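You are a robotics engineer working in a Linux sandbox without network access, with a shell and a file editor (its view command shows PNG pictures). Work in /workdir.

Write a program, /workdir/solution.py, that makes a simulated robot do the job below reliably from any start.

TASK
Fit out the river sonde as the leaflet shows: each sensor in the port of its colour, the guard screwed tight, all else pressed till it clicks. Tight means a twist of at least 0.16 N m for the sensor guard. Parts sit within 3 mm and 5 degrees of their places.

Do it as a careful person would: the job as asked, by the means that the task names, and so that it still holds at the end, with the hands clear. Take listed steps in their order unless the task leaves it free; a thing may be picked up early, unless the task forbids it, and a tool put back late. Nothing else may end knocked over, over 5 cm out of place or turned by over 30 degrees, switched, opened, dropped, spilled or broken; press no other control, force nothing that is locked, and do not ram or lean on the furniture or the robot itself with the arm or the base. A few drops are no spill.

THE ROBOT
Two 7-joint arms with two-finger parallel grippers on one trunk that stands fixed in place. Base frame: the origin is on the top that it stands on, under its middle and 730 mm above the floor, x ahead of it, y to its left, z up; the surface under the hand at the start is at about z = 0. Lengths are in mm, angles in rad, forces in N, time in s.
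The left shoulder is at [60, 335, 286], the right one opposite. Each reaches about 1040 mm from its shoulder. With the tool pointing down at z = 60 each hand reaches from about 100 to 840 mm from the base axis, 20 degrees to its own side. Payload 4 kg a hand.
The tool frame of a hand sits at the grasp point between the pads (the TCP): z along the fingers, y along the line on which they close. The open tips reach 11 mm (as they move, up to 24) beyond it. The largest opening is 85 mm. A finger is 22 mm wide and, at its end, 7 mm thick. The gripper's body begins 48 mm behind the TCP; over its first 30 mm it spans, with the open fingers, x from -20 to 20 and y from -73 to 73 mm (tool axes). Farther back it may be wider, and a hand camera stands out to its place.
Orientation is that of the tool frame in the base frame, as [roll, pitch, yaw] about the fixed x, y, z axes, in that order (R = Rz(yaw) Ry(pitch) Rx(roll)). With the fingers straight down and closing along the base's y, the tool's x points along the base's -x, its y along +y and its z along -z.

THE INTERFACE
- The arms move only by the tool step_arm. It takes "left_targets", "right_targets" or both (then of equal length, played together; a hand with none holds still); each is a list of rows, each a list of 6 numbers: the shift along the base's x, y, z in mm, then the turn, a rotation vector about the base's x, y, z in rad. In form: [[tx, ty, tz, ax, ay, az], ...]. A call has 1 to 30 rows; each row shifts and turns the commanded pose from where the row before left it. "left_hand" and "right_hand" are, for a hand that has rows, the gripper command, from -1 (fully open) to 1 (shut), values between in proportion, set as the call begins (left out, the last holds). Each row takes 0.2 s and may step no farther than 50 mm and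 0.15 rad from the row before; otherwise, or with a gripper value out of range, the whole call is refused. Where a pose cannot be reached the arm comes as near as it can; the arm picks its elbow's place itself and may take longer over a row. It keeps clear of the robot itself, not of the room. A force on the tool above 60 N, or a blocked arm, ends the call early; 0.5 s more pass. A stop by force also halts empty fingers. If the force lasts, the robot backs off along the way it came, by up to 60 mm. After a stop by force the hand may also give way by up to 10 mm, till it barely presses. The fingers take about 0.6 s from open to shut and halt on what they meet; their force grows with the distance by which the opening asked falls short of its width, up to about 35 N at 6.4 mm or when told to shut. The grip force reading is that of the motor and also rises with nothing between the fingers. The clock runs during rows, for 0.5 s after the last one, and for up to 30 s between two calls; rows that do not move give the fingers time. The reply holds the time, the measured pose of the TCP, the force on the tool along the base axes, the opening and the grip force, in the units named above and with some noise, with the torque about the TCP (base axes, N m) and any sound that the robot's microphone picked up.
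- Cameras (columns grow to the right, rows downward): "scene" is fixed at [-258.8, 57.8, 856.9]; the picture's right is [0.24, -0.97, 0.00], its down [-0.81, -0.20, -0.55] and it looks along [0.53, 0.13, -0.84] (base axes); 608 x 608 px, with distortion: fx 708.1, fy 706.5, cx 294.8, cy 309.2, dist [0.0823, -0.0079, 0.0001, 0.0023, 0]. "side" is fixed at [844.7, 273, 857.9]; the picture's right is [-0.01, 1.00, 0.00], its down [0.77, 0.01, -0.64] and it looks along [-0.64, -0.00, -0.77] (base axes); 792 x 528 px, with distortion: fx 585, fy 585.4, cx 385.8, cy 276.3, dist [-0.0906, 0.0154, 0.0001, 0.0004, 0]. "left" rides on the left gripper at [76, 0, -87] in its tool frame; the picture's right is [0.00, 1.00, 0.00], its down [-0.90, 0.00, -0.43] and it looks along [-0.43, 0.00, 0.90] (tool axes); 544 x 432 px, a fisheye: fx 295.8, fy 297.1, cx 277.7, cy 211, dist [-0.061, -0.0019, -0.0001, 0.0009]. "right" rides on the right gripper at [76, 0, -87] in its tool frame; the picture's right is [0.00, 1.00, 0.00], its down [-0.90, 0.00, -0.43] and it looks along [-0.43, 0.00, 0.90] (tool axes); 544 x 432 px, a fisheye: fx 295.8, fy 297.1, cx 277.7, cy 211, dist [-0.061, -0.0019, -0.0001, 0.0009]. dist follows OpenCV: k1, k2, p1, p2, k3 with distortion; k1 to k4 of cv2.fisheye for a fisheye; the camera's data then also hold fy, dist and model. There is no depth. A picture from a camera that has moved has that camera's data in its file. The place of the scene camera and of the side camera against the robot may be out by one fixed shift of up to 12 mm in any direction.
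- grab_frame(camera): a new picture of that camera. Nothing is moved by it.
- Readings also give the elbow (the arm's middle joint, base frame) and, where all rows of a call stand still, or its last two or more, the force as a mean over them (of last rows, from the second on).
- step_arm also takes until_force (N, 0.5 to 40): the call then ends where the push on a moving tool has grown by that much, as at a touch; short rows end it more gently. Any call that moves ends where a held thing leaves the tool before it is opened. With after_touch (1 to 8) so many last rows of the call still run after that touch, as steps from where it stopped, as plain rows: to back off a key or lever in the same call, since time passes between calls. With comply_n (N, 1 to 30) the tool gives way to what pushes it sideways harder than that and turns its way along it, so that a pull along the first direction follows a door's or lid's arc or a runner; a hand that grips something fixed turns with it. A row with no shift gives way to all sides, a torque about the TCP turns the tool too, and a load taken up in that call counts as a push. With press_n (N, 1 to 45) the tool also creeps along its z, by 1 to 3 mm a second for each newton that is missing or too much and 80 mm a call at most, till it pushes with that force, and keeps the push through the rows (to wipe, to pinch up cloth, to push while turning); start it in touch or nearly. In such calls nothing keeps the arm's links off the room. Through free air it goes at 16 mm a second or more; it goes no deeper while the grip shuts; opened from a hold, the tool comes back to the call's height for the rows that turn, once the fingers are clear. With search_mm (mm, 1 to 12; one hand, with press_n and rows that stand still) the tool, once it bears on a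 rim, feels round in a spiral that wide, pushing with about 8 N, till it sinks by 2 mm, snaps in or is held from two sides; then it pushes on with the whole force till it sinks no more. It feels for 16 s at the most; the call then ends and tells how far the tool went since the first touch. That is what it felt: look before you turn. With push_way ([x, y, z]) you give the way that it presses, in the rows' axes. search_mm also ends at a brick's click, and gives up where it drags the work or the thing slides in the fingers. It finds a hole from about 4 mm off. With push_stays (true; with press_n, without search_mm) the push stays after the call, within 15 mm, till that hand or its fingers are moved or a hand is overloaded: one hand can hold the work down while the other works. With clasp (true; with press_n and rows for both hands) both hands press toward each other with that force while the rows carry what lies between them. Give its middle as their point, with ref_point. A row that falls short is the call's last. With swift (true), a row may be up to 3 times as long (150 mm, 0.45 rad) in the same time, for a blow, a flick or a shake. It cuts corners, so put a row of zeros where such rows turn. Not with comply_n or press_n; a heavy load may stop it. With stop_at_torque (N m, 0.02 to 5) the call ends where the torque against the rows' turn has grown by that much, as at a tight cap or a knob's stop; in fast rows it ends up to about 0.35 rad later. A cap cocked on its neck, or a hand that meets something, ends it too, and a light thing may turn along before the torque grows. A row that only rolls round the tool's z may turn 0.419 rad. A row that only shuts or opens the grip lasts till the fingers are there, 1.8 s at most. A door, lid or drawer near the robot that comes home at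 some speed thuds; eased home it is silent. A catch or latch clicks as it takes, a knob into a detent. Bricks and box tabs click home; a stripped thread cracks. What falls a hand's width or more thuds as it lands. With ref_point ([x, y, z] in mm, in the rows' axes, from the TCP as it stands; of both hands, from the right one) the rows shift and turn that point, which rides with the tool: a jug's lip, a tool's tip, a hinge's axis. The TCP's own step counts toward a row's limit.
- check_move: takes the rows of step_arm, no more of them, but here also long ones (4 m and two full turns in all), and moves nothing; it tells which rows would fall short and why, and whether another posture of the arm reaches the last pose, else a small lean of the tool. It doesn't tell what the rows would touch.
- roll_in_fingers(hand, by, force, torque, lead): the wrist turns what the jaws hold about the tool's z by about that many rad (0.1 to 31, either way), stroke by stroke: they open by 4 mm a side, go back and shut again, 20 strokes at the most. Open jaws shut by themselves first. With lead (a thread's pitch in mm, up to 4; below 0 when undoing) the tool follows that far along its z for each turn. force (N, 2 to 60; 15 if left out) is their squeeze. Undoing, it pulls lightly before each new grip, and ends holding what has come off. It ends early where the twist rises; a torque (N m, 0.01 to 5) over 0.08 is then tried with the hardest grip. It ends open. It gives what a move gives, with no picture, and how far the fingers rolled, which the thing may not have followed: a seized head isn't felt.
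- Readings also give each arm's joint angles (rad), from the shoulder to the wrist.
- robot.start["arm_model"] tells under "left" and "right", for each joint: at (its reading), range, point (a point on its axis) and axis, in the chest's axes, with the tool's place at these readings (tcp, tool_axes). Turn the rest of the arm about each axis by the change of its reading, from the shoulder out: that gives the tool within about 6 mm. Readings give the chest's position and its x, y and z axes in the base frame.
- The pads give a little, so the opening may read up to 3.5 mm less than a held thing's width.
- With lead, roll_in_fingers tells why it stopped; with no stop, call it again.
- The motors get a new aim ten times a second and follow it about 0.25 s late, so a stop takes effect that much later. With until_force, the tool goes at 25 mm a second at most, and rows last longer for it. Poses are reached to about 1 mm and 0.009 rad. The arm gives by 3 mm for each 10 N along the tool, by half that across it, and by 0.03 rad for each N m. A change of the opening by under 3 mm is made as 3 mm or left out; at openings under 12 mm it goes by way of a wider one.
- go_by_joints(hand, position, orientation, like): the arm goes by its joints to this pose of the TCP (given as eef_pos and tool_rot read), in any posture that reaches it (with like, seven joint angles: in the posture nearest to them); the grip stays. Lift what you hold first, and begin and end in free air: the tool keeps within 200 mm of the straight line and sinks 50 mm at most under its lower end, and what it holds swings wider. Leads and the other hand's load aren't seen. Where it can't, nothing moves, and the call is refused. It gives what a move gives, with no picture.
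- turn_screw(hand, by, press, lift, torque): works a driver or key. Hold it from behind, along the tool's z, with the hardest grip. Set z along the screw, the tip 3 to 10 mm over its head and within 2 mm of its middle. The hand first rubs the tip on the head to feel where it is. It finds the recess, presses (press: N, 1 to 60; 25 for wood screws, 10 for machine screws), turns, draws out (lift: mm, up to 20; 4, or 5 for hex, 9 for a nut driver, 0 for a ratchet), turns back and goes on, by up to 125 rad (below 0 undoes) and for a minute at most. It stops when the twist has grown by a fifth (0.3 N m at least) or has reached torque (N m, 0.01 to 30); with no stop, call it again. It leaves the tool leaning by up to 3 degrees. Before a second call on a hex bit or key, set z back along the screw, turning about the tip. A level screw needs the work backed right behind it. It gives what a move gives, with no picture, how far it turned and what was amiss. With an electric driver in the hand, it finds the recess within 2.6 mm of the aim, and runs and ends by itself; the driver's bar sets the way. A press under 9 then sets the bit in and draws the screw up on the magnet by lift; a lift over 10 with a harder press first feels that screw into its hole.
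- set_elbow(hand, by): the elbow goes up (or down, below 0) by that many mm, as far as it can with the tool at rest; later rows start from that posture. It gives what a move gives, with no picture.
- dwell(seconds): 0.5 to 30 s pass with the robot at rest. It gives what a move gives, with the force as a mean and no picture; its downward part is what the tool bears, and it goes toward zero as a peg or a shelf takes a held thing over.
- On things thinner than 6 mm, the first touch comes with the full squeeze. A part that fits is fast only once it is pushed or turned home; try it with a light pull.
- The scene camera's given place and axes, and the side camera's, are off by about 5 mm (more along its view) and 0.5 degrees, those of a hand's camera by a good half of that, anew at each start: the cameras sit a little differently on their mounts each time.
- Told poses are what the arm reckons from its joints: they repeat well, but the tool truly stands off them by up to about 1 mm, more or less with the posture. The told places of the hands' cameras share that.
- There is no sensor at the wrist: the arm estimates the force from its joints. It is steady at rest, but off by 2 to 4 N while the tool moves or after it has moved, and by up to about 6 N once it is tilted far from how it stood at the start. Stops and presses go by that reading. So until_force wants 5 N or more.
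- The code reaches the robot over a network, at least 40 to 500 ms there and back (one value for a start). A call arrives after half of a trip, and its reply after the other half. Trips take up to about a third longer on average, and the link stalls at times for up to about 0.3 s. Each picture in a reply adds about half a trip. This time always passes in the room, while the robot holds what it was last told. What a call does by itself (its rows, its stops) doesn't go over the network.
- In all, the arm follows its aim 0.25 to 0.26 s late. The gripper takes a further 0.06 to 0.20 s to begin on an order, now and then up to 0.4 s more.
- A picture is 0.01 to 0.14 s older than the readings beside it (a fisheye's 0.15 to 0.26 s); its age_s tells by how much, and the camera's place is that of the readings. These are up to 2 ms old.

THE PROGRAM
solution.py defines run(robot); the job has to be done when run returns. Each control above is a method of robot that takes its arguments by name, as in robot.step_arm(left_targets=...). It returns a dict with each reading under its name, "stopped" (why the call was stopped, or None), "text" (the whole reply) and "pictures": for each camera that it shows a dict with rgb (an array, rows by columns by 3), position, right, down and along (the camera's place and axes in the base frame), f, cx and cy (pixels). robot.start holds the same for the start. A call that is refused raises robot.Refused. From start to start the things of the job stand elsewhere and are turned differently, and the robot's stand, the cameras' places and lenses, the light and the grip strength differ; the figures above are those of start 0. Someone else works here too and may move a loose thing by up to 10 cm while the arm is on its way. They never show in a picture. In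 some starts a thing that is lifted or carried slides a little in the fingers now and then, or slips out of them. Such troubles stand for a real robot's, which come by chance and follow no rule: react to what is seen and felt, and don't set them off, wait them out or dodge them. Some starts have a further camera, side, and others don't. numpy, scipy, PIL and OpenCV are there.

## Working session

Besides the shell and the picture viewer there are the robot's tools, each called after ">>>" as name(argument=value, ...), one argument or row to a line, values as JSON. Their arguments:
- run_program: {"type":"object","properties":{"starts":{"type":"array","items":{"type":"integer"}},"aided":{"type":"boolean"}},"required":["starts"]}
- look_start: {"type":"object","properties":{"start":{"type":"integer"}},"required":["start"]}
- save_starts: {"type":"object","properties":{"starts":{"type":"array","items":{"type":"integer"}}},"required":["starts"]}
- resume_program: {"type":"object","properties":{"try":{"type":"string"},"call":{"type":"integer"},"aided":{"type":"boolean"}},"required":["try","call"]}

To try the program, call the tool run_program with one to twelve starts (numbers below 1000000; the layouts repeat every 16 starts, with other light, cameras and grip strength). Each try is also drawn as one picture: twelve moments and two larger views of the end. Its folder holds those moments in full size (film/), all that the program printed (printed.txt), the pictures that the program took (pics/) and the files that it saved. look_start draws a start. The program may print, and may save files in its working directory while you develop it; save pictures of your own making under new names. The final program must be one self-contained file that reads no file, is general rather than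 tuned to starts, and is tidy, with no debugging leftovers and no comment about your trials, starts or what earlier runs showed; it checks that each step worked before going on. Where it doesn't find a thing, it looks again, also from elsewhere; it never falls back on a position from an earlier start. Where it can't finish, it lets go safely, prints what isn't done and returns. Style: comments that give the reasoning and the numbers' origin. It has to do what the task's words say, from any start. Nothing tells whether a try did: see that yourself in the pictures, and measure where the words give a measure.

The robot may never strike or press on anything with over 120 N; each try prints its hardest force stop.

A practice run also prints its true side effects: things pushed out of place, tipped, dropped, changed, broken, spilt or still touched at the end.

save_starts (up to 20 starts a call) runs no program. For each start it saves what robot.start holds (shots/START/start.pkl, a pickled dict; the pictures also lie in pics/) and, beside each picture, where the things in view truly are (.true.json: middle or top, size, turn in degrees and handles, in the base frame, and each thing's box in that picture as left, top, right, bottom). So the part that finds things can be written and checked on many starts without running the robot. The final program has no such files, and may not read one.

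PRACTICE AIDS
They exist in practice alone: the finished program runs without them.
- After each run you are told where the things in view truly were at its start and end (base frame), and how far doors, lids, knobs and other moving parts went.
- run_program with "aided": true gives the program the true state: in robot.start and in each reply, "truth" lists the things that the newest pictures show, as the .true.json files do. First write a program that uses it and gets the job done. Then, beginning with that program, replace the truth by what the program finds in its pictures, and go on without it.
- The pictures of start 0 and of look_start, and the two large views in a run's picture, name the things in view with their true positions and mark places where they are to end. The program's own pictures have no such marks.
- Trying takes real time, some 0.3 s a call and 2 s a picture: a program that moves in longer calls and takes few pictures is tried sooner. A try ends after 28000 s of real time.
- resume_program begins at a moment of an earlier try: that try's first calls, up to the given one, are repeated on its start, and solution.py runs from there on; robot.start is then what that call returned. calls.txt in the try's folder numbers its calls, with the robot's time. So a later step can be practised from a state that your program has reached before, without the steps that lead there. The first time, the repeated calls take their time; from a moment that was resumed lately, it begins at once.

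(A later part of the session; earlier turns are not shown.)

View /workdir/dev/sc0.png

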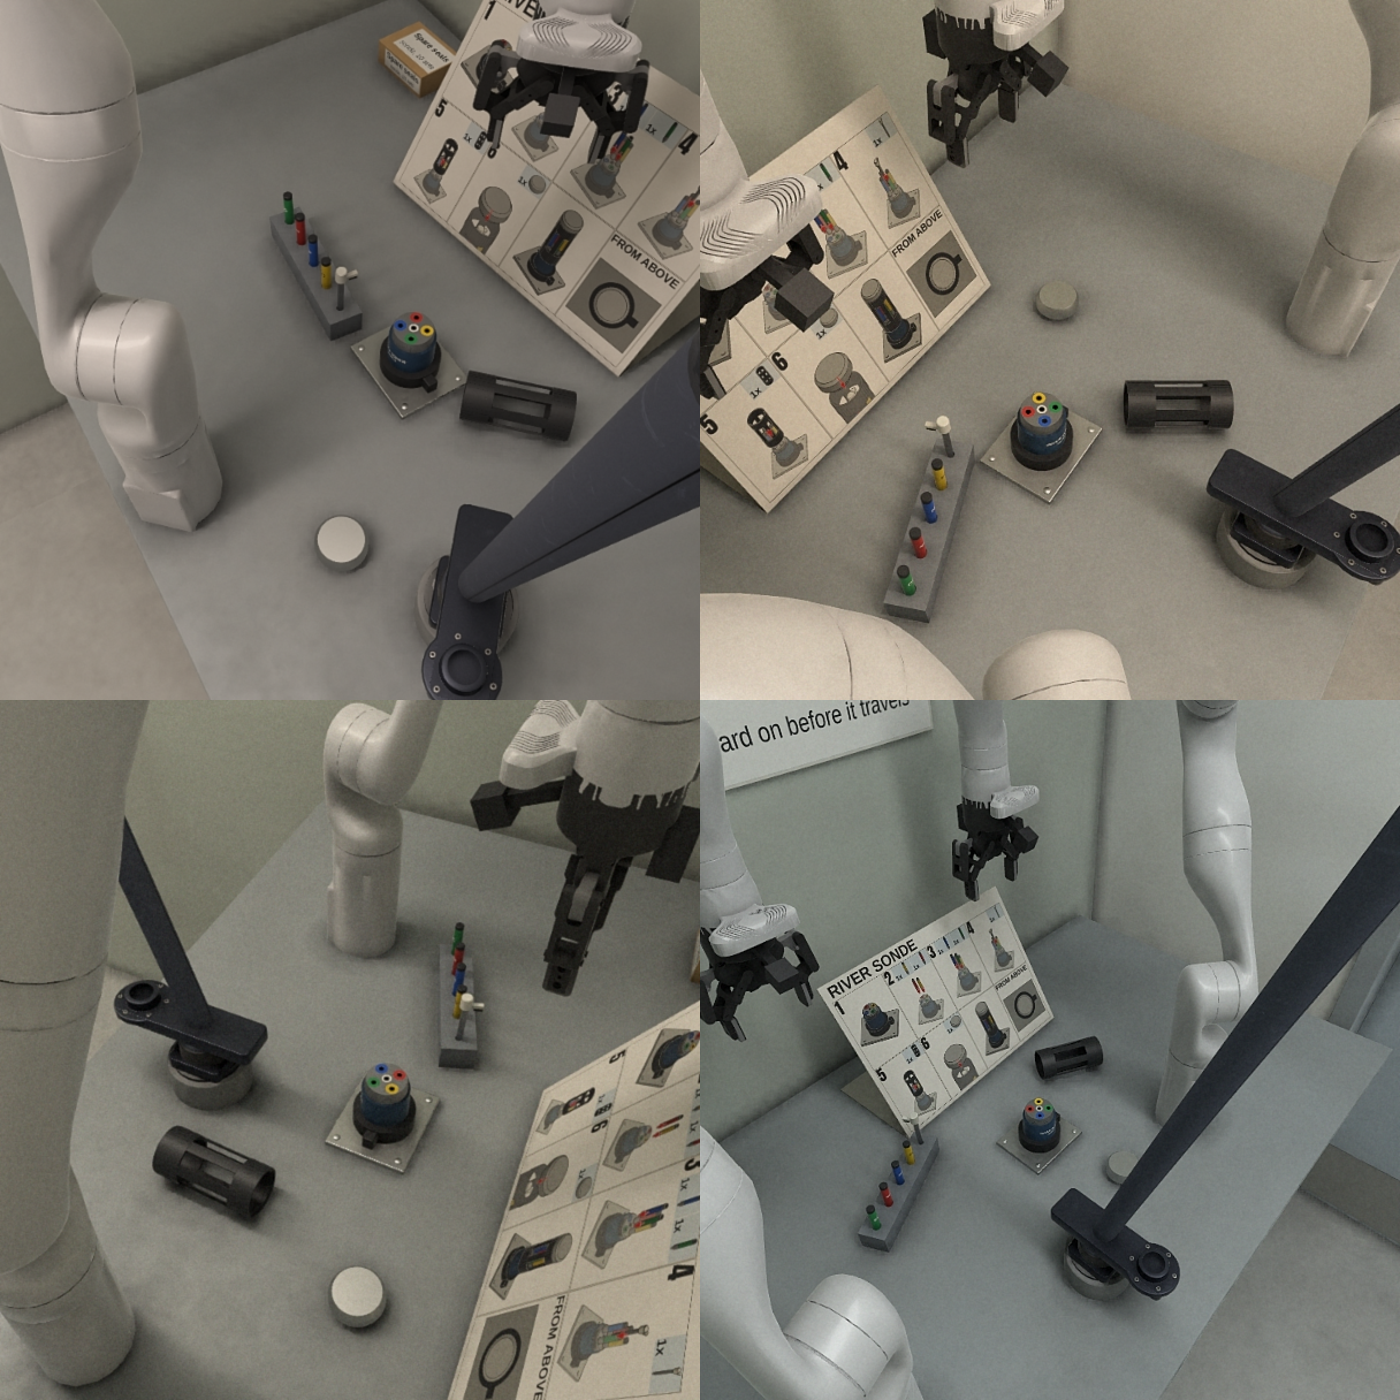

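View /workdir/dev/sc1.png

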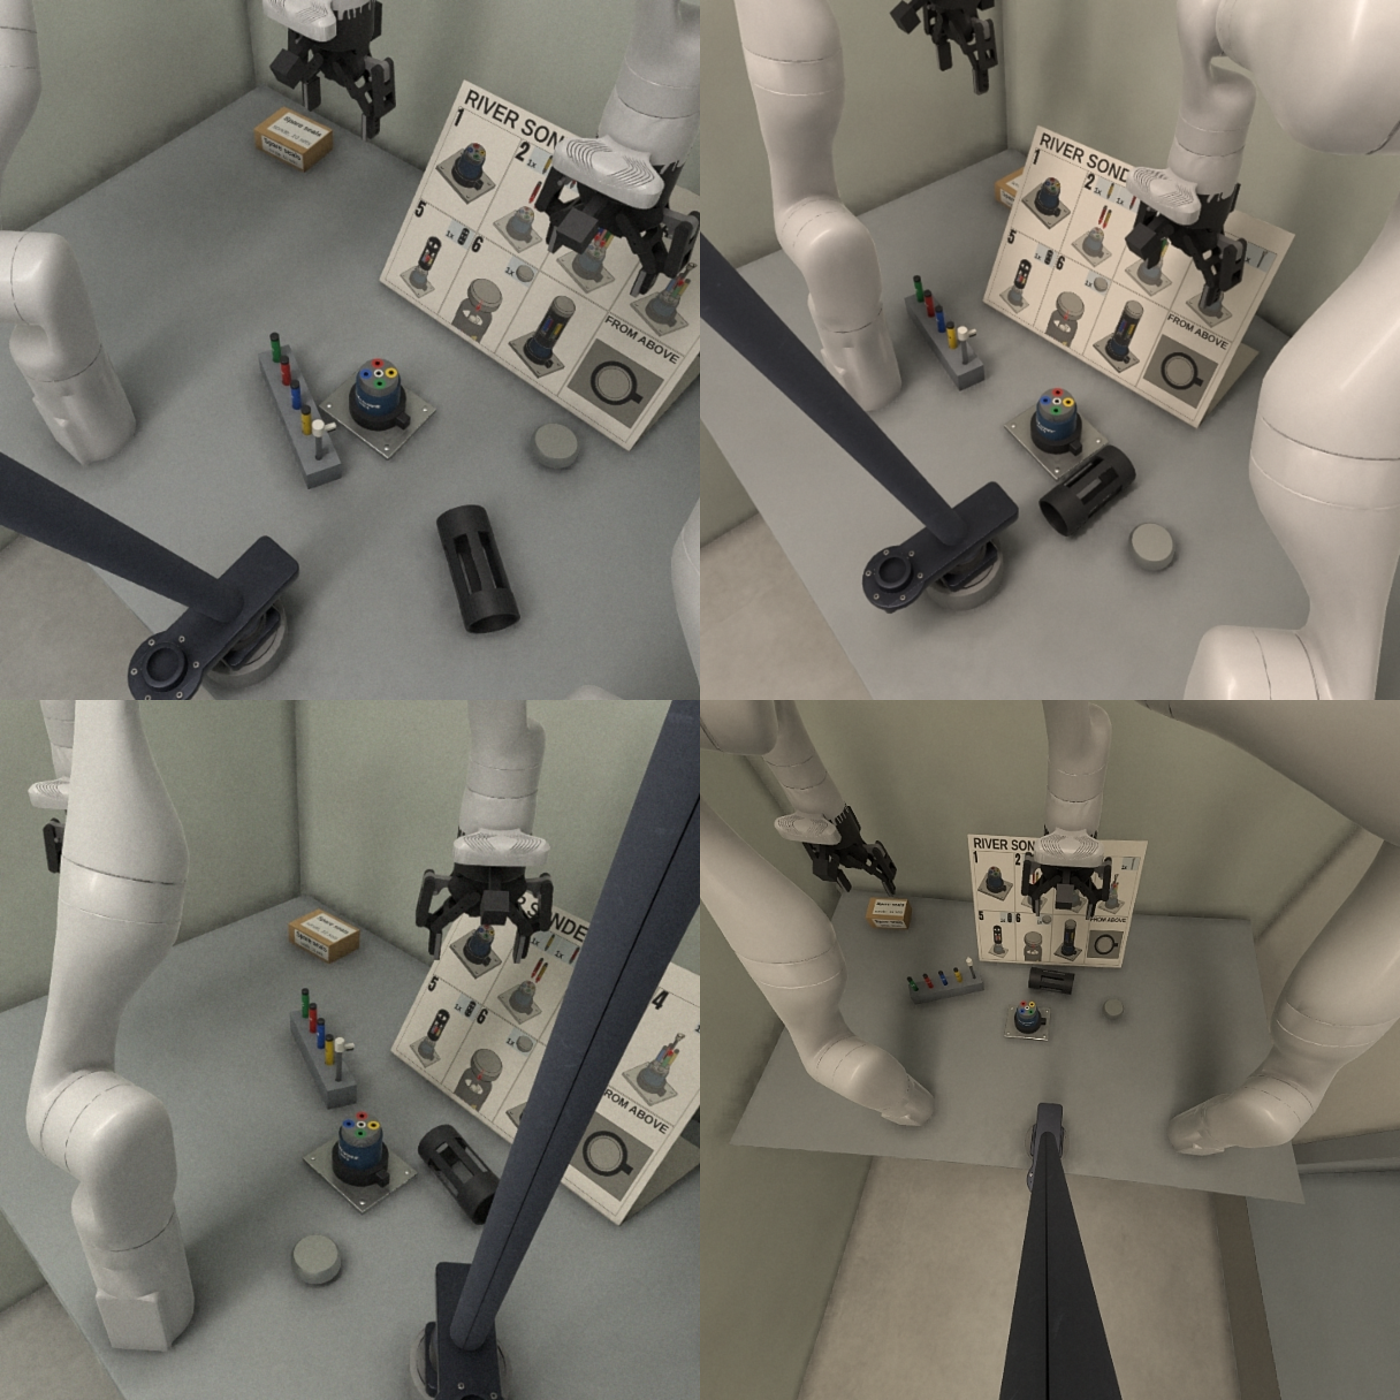

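View /workdir/dev/sc2.png

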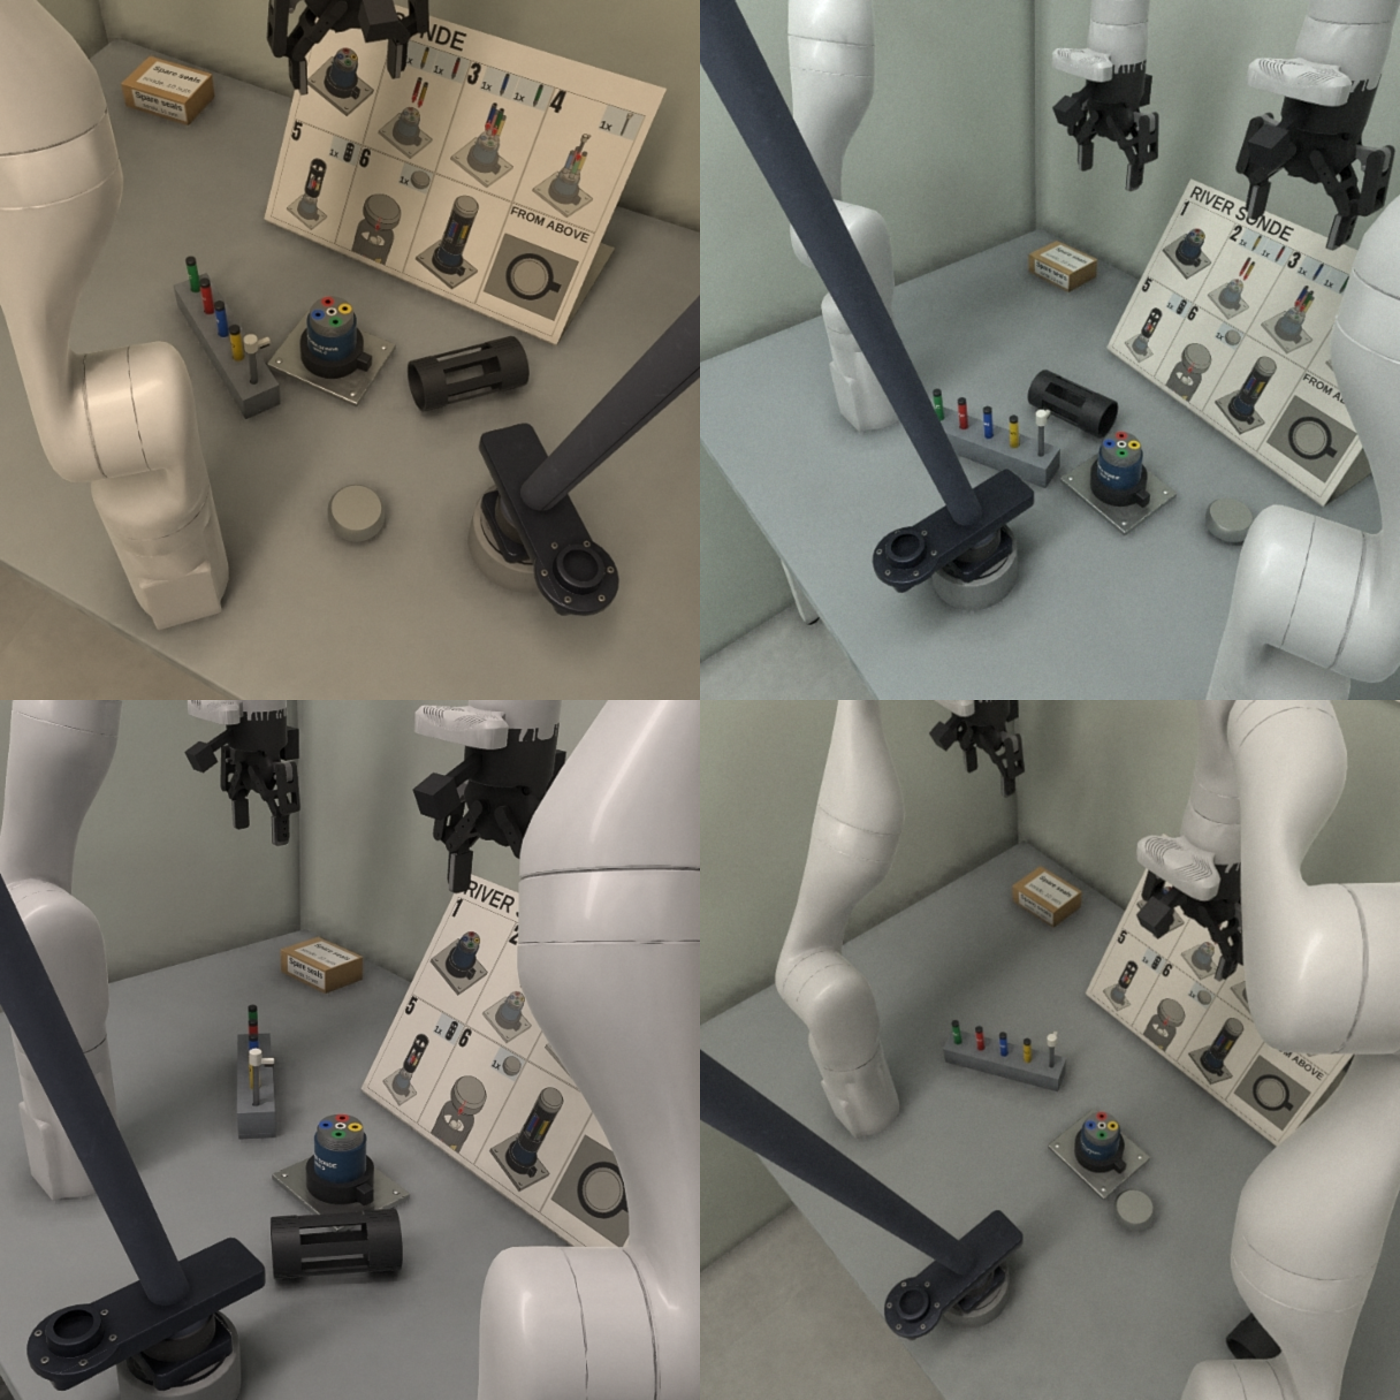

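View /workdir/dev/sc3.png

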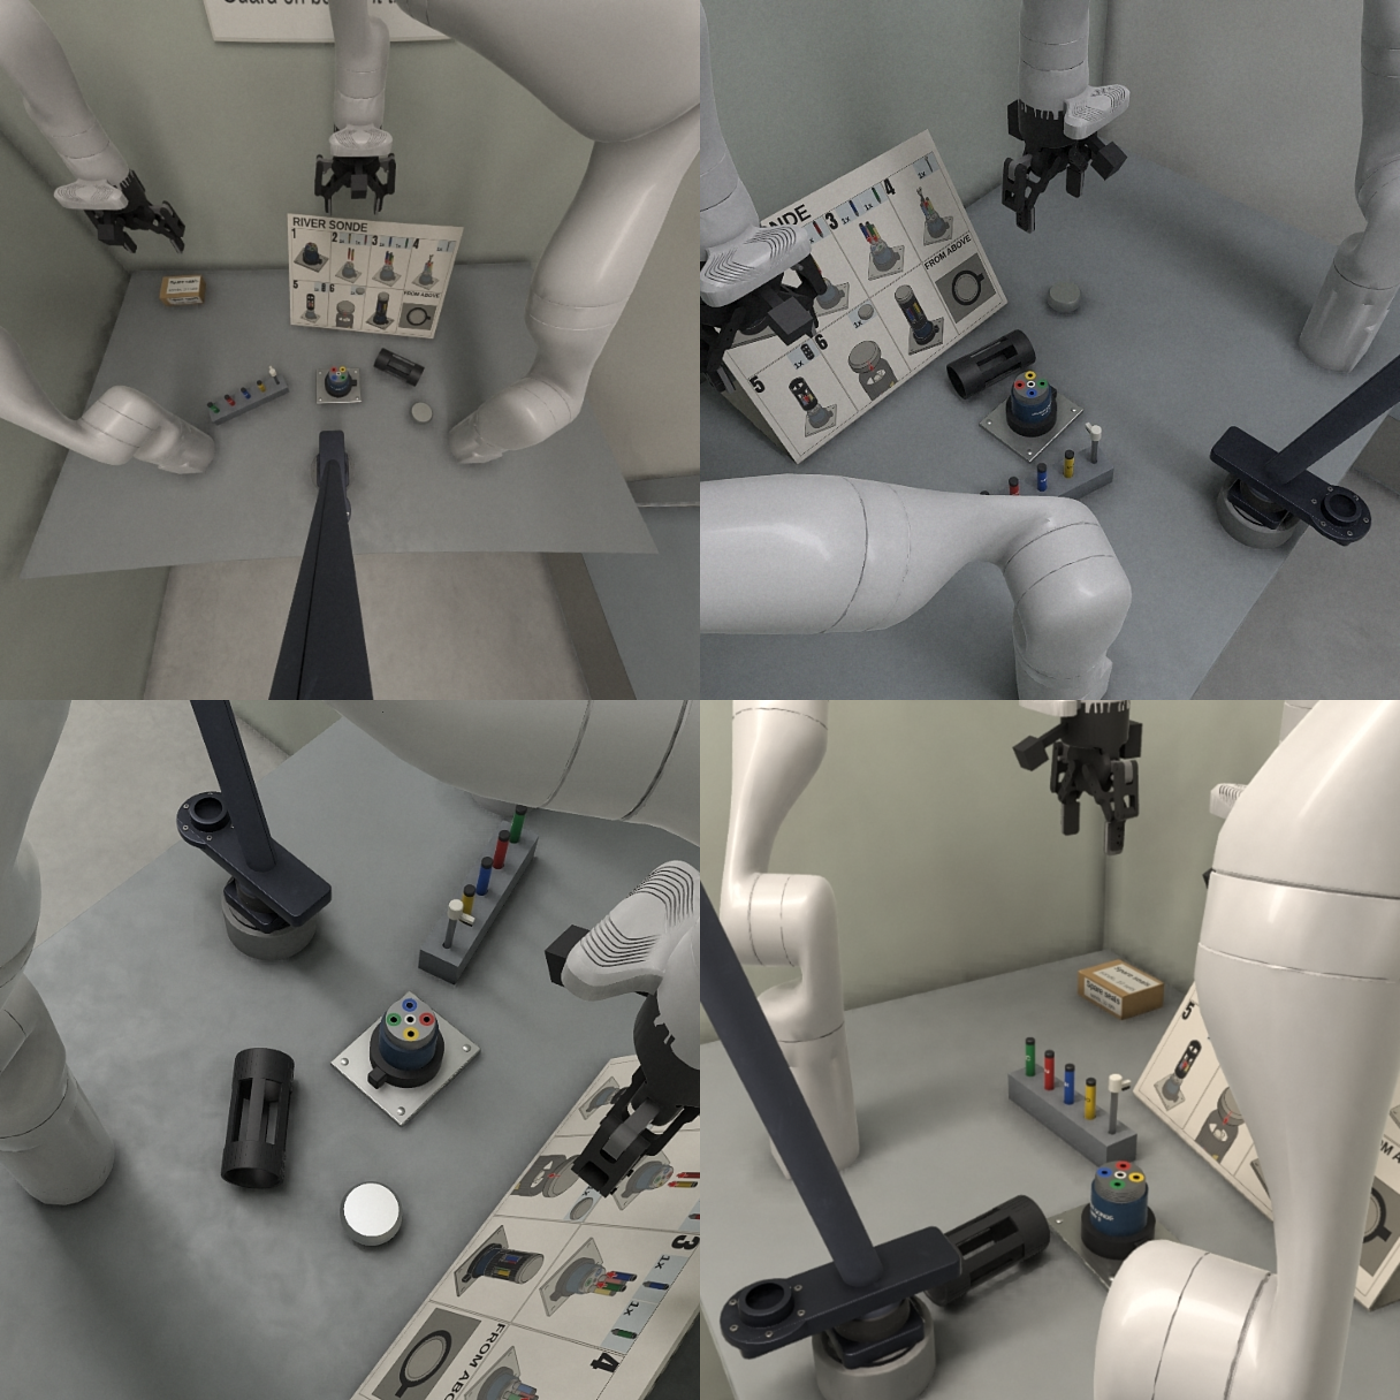

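```bash
cd /workdir; cat > dev/lib0.py <<'E'
import numpy as np, cv2, pickle
from scipy.spatial.transform import Rotation as Rot
CAM_P=np.array([76.,0,-87]); 
CAM_A=np.array([-0.4305,0,0.9026])
def unit(v): v=np.asarray(v,float); return v/np.linalg.norm(v)
def Rz(a): return Rot.from_euler('z',a).as_matrix()
def Ry(a): return Rot.from_euler('y',a).as_matrix()
DOWN=np.diag([-1.,1,-1])
def toolR(yaw,pitch=0.):
    "fingers down, leaning forward (away from the camera side) by pitch, heading yaw"
    return Rz(yaw)@Ry(-pitch)@DOWN
class Arm:
    def __init__(s,robot,side):
        s.r=robot;s.side=side; s.take(robot.start); s.p=s.mp.copy(); s.R=s.mR.copy()
    def take(s,rep):
        s.rep=rep
        s.mp=np.array(rep[s.side+'_eef_pos']); s.mR=Rot.from_euler('xyz',rep[s.side+'_tool_rot']).as_matrix()
    def rows(s,p,R,mm=40,rad=0.14):
        d=np.asarray(p,float)-s.p; w=Rot.from_matrix(R@s.R.T).as_rotvec()
        n=max(1,int(np.ceil(max(np.linalg.norm(d)/mm,np.linalg.norm(w)/rad))))
        return [list(np.r_[d,w]/n)]*n
    def step(s,rows,hand=None,**kw):
        a={s.side+'_targets':[[float(x) for x in r] for r in rows]}
        if hand is not None: a[s.side+'_hand']=float(hand)
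        rep=s.r.step_arm(**a,**kw); s.take(rep); return rep
    def go(s,p,R=None,hand=None,mm=40,**kw):
        R=s.R if R is None else R
        rows=s.rows(p,R,mm)
        while rows:
            rep=s.step(rows[:30],hand,**kw); rows=rows[30:]
            if rep['stopped']: break
        s.p=np.array(p,float); s.R=R
        e=np.linalg.norm(s.mp-s.p)
        if rep['stopped'] or e>3:
            print('go',np.round(p),'stopped',rep['stopped'],'err',e, rep['text'])
            s.p=s.mp.copy(); s.R=s.mR.copy()
        return rep
    def look(s,target,dist,yaw,pitch):
        R=toolR(yaw,pitch); c=np.asarray(target,float)-dist*(R@CAM_A)
        return c-R@CAM_P,R
    def snap(s,name=None):
        rep=s.r.grab_frame(camera=s.side); pic=rep['pictures'][s.side]
        if name: pickle.dump(dict(pic=pic,p=s.mp,R=s.mR),open(name+'.pkl','wb'))
        return rep
E
cat dev/lib0.py > solution.py; cat >> solution.py <<'E'
def run(robot):
    A=Arm(robot,'right'); L=Arm(robot,'left')
    L.go([350,450,350])
    # leaflet start 1
    rep=A.go([300,-40,330]); print(rep['text']); print(rep.keys(), list(rep['pictures']))
    for z in (185,70):
        for y in (-90,10,110,210):
            x=476+z*134/265
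            p,R=A.look([x,y,z],165,0,np.radians(30))
            A.go(p,R); rep=A.snap(f'leaf_{z}_{y}')
    print(rep['text'],rep.keys())
    A.go([300,-40,300],toolR(0))
    # guard (157,-95) yaw 34
    for yaw in (34,-56):
        for pit in (-25,10):
            p,R=A.look([157,-95,29],190,np.radians(yaw),np.radians(pit))
            print(p, robot.check_move(right_targets=A.rows(p,R,4000,6))['text'])
    p,R=A.look([374,-169,13],160,0,np.radians(-25)); A.go(p,R); A.snap('sinker')
    A.go([300,-40,300],toolR(0))
    p,R=A.look([270,20,90],150,0,np.radians(-25)); A.go(p,R); A.snap('sonde')
    A.go([300,-40,300],toolR(0))
    p,R=A.look([157,-95,29],190,np.radians(34),np.radians(-25)); A.go(p,R); A.snap('guard')
    A.go([300,-40,300],toolR(0))
    p,R=A.look([330,140,70],170,np.radians(22),np.radians(0)); A.go(p,R); A.snap('holder')
E
```

```text
(no output)
```

>>> run_program(
  starts=[1],
  aided=true,
)

```text
start 1: the program ran to its end; ended at 43 s after 34 calls; force stops 0; side effects: none; picture: runs/002_start1/film.png
truly, at the start (base frame, mm): pH sensor middle [310.0, 187.0, 47.0], turned -68.0 degrees; conductivity sensor middle [280.0, 261.0, 47.0], turned -68.0 degrees; optical sensor middle [325.0, 150.0, 47.0], turned -68.0 degrees; turbidity sensor middle [295.0, 224.0, 47.0], turned -68.0 degrees; sensor wiper middle [347.0, 117.0, 58.0], turned -68.0 degrees; sensor guard middle [157.0, -95.0, 29.0], turned 34.0 degrees; steel sinker middle [374.0, -169.0, 13.0], turned 127.0 degrees; sonde leaflet middle [572.0, 60.0, 133.0], turned -91.0 degrees; sensor holder middle [310.0, 187.0, 19.0], turned -68.0 degrees
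truly, at the end (base frame, mm): pH sensor middle [310.0, 187.0, 47.0], turned -68.0 degrees; conductivity sensor middle [280.0, 261.0, 47.0], turned -68.0 degrees; optical sensor middle [325.0, 150.0, 47.0], turned -68.0 degrees; turbidity sensor middle [295.0, 224.0, 47.0], turned -68.0 degrees; sensor wiper middle [347.0, 117.0, 58.0], turned -68.0 degrees; sensor guard middle [157.0, -95.0, 29.0], turned 34.0 degrees; steel sinker middle [374.0, -169.0, 13.0], turned 127.0 degrees; sensor holder middle [310.0, 187.0, 19.0], turned -68.0 degrees; sonde leaflet middle [572.0, 60.0, 133.0], turned -91.0 degrees; seal packet middle [590.0, 490.0, 20.0], turned -86.0 degrees
 [-0.16, 0.19, -0.1]
left_opening: 85.3
left_grasp_force: 0.1
left_joint angles: [-1.347, 0.845, -2.068, 1.691, 0.75, 1.843, 2.489]
left_elbow: [114.1, 635.9, 570.1]
right_eef_pos: [443.4, -121.0, 289.7]
right_tool_rot: [-3.141, -0.002, 3.14]
right_wrist_force: [0.2, 0.1, 0.8]
right_ft_torque: [-0.04, 0.06, -0.03]
right_opening: 85.3
right_grasp_force: 0.1
right_joint angles: [0.073, 0.391, -0.616, 1.504, 0.229, 1.321, 2.428]
right_elbow: [216.9, -324.9, 675.7]
left joints allow a turn about the tool's z of: [0.698, -6.283]
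the left upper arm leant on something, up to 34 N
chest position: [0.0, 0.0, 285.7]
chest axes: [[1.0, 0.0, -0.0001], [0.0, 1.0, 0.0002], [0.0001, -0.0002, 1.0]]
stops so far: 1
stopped in row 6 (left hand): the arm was blocked (upper arm on something outside); the commanded pose is now the measured one
t: 3.9
left_eef_pos: [350.6, 447.4, 350.2]
left_tool_rot: [-3.136, 0.002, 3.14]
left_wrist_force: [1.8, 0.7, 1.3]
left_ft_torque: [-0.15, 0.21, -0.09]
left_opening: 85.3
left_grasp_force: 0.1
left_joint angles: [-1.347, 0.845, -2.066, 1.691, 0.75, 1.843, 2.487]
left_elbow: [114.1, 635.9, 570.1]
right_eef_pos: [299.2, -39.4, 329.6]
right_tool_rot: [-3.14, 0.002, 3.138]
right_wrist_force: [-0.1, -1.4, 1.3]
right_ft_torque: [0.17, 0.07, -0.1]
right_opening: 85.3
right_grasp_force: 0.0
right_joint angles: [0.305, 0.229, -0.723, 1.588, 0.157, 1.384, 2.094]
right_elbow: [148.9, -309.0, 697.1]
right joints allow a turn about the tool's z of: [5.236, -1.92]
the left upper arm leant on something, up to 15 N
chest position: [0.0, 0.0, 285.7]
chest axes: [[1.0, 0.0, -0.0001], [0.0, 1.0, 0.0001], [0.0001, -0.0001, 1.0]]
stops so far: 1
dict_keys(['stopped', 'text', 't', 'left_eef_pos', 'left_tool_rot', 'left_wrist_force', 'left_ft_torque', 'left_opening', 'left_grasp_force', 'left_joint angles', 'left_elbow', 'right_eef_pos', 'right_tool_rot', 'right_wrist_force', 'right_ft_torque', 'right_opening', 'right_grasp_force', 'right_joint angles', 'right_elbow', "right joints allow a turn about the tool's z of", 'the left upper arm leant on something, up to 15 N', 'chest position', 'chest axes', 'stops so far', 'truth', 'pictures']) []
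taken dict_keys(['stopped', 'text', 'taken', 'truth', 'pictures'])
[182.24971032 -77.96885534 108.02664298] every row is in reach
[ 140.10488575 -106.39589846  111.20405509] every row is in reach
[ 174.03114466 -120.24971032  108.02664298] every row is in reach
[145.60410154 -78.10488575 111.20405509] every row is in reach
```

```bash
cd /workdir; ls -R runs/002_start1 | head -80; cat runs/002_start1/calls.txt | head -50; head -30 runs/002_start1/printed.txt
```

```text
runs/002_start1:
calls.txt
film
film.png
guard.pkl
holder.pkl
leaf_185_-90.pkl
leaf_185_10.pkl
leaf_185_110.pkl
leaf_185_210.pkl
leaf_70_-90.pkl
leaf_70_10.pkl
leaf_70_110.pkl
leaf_70_210.pkl
pics
printed.txt
sinker.pkl
solution.py
sonde.pkl

runs/002_start1/film:
00_0s.png
01_6s.png
02_6s.png
03_11s.png
04_16s.png
05_23s.png
06_23s.png
07_30s.png
08_37s.png
09_43s.png
10_43s.png
11_43s.png

runs/002_start1/pics:
000_left.json
000_left.png
000_right.json
000_right.png
000_scene.json
000_scene.png
000_side.json
000_side.png
005_right.json
005_right.png
007_right.json
007_right.png
009_right.json
009_right.png
012_right.json
012_right.png
014_right.json
014_right.png
017_right.json
017_right.png
019_right.json
019_right.png
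021_right.json
021_right.png
029_right.json
029_right.png
033_right.json
033_right.png
037_right.json
037_right.png
041_right.json
041_right.png
1 2.2 s step_arm
2 3.9 s step_arm
3 6.0 s step_arm
4 6.2 s grab_frame
5 7.7 s step_arm
6 7.9 s grab_frame
7 9.4 s step_arm
8 9.6 s grab_frame
9 11.1 s step_arm
10 11.3 s grab_frame
11 13.9 s step_arm
12 14.2 s grab_frame
13 16.4 s step_arm
14 16.6 s grab_frame
15 18.0 s step_arm
16 18.3 s grab_frame
17 19.9 s step_arm
18 20.1 s grab_frame
19 23.5 s step_arm
20 23.7 s check_move
21 24.0 s check_move
22 24.2 s check_move
23 24.4 s check_move
24 26.8 s step_arm
25 27.0 s grab_frame
26 30.2 s step_arm
27 32.7 s step_arm
28 32.9 s grab_frame
29 34.7 s step_arm
30 36.7 s step_arm
31 36.9 s grab_frame
32 39.7 s step_arm
33 42.6 s step_arm
34 42.8 s grab_frame
go [350 450 350] stopped stopped in row 6 (left hand): the arm was blocked (upper arm on something outside); the commanded pose is now the measured one err 2.7910571473905614 t: 2.2
left_eef_pos: [350.5, 447.3, 350.5]
left_tool_rot: [-3.138, 0.003, 3.138]
left_wrist_force: [1.8, 0.8, 1.4]
left_ft_torque: [-0.16, 0.19, -0.1]
left_opening: 85.3
left_grasp_force: 0.1
left_joint angles: [-1.347, 0.845, -2.068, 1.691, 0.75, 1.843, 2.489]
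left_elbow: [114.1, 635.9, 570.1]
right_eef_pos: [443.4, -121.0, 289.7]
right_tool_rot: [-3.141, -0.002, 3.14]
right_wrist_force: [0.2, 0.1, 0.8]
right_ft_torque: [-0.04, 0.06, -0.03]
right_opening: 85.3
right_grasp_force: 0.1
right_joint angles: [0.073, 0.391, -0.616, 1.504, 0.229, 1.321, 2.428]
right_elbow: [216.9, -324.9, 675.7]
left joints allow a turn about the tool's z of: [0.698, -6.283]
the left upper arm leant on something, up to 34 N
chest position: [0.0, 0.0, 285.7]
chest axes: [[1.0, 0.0, -0.0001], [0.0, 1.0, 0.0002], [0.0001, -0.0002, 1.0]]
stops so far: 1
stopped in row 6 (left hand): the arm was blocked (upper arm on something outside); the commanded pose is now the measured one
t: 3.9
left_eef_pos: [350.6, 447.4, 350.2]
left_tool_rot: [-3.136, 0.002, 3.14]
left_wrist_force: [1.8, 0.7, 1.3]
left_ft_torque: [-0.15, 0.21, -0.09]
left_opening: 85.3
left_grasp_force: 0.1
```

View /workdir/runs/002_start1/film.png

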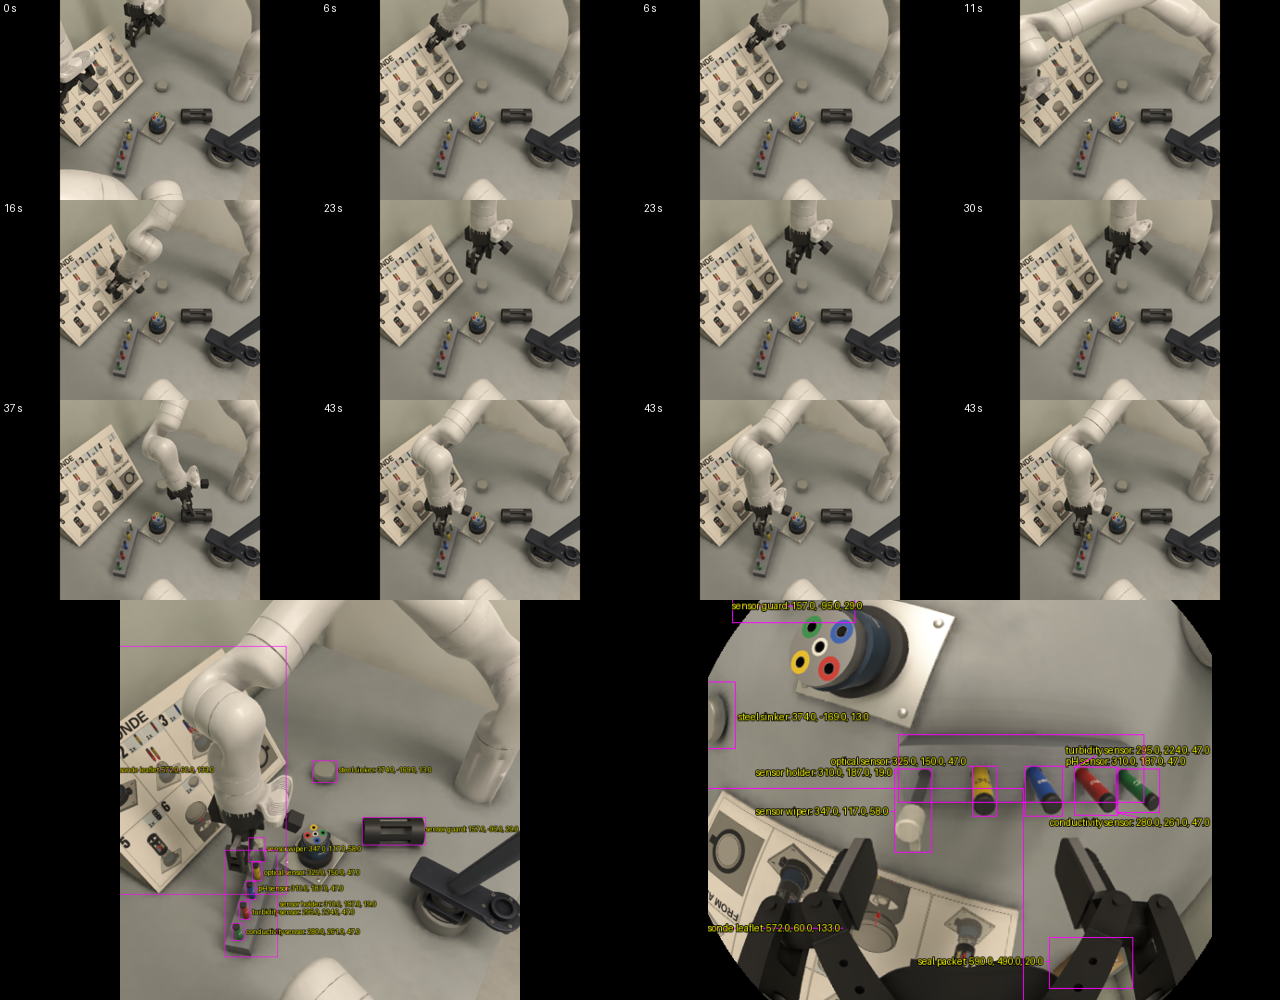

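```bash
cd /workdir; python3 -c "
import pickle,numpy as np,cv2
from PIL import Image
d='runs/002_start1/'
rows=[]
for z in (185,70):
    r=[]
    for y in (210,110,10,-90):
        im=pickle.load(open(d+f'leaf_{z}_{y}.pkl','rb'))['pic']['rgb'][::-1,::-1]
        r.append(cv2.resize(im[100:350,160:380],None,fx=2,fy=2,interpolation=cv2.INTER_CUBIC))
    rows.append(np.hstack(r))
Image.fromarray(np.vstack(rows)).save('dev/leaf.png')
r=[cv2.resize(pickle.load(open(d+n+'.pkl','rb'))['pic']['rgb'][::-1,::-1],None,fx=1.5,fy=1.5,interpolation=cv2.INTER_CUBIC) for n in ('sinker','sonde','guard','holder')]
Image.fromarray(np.vstack([np.hstack(r[:2]),np.hstack(r[2:])])).save('dev/parts.png')
"
```

```text
(no output)
```

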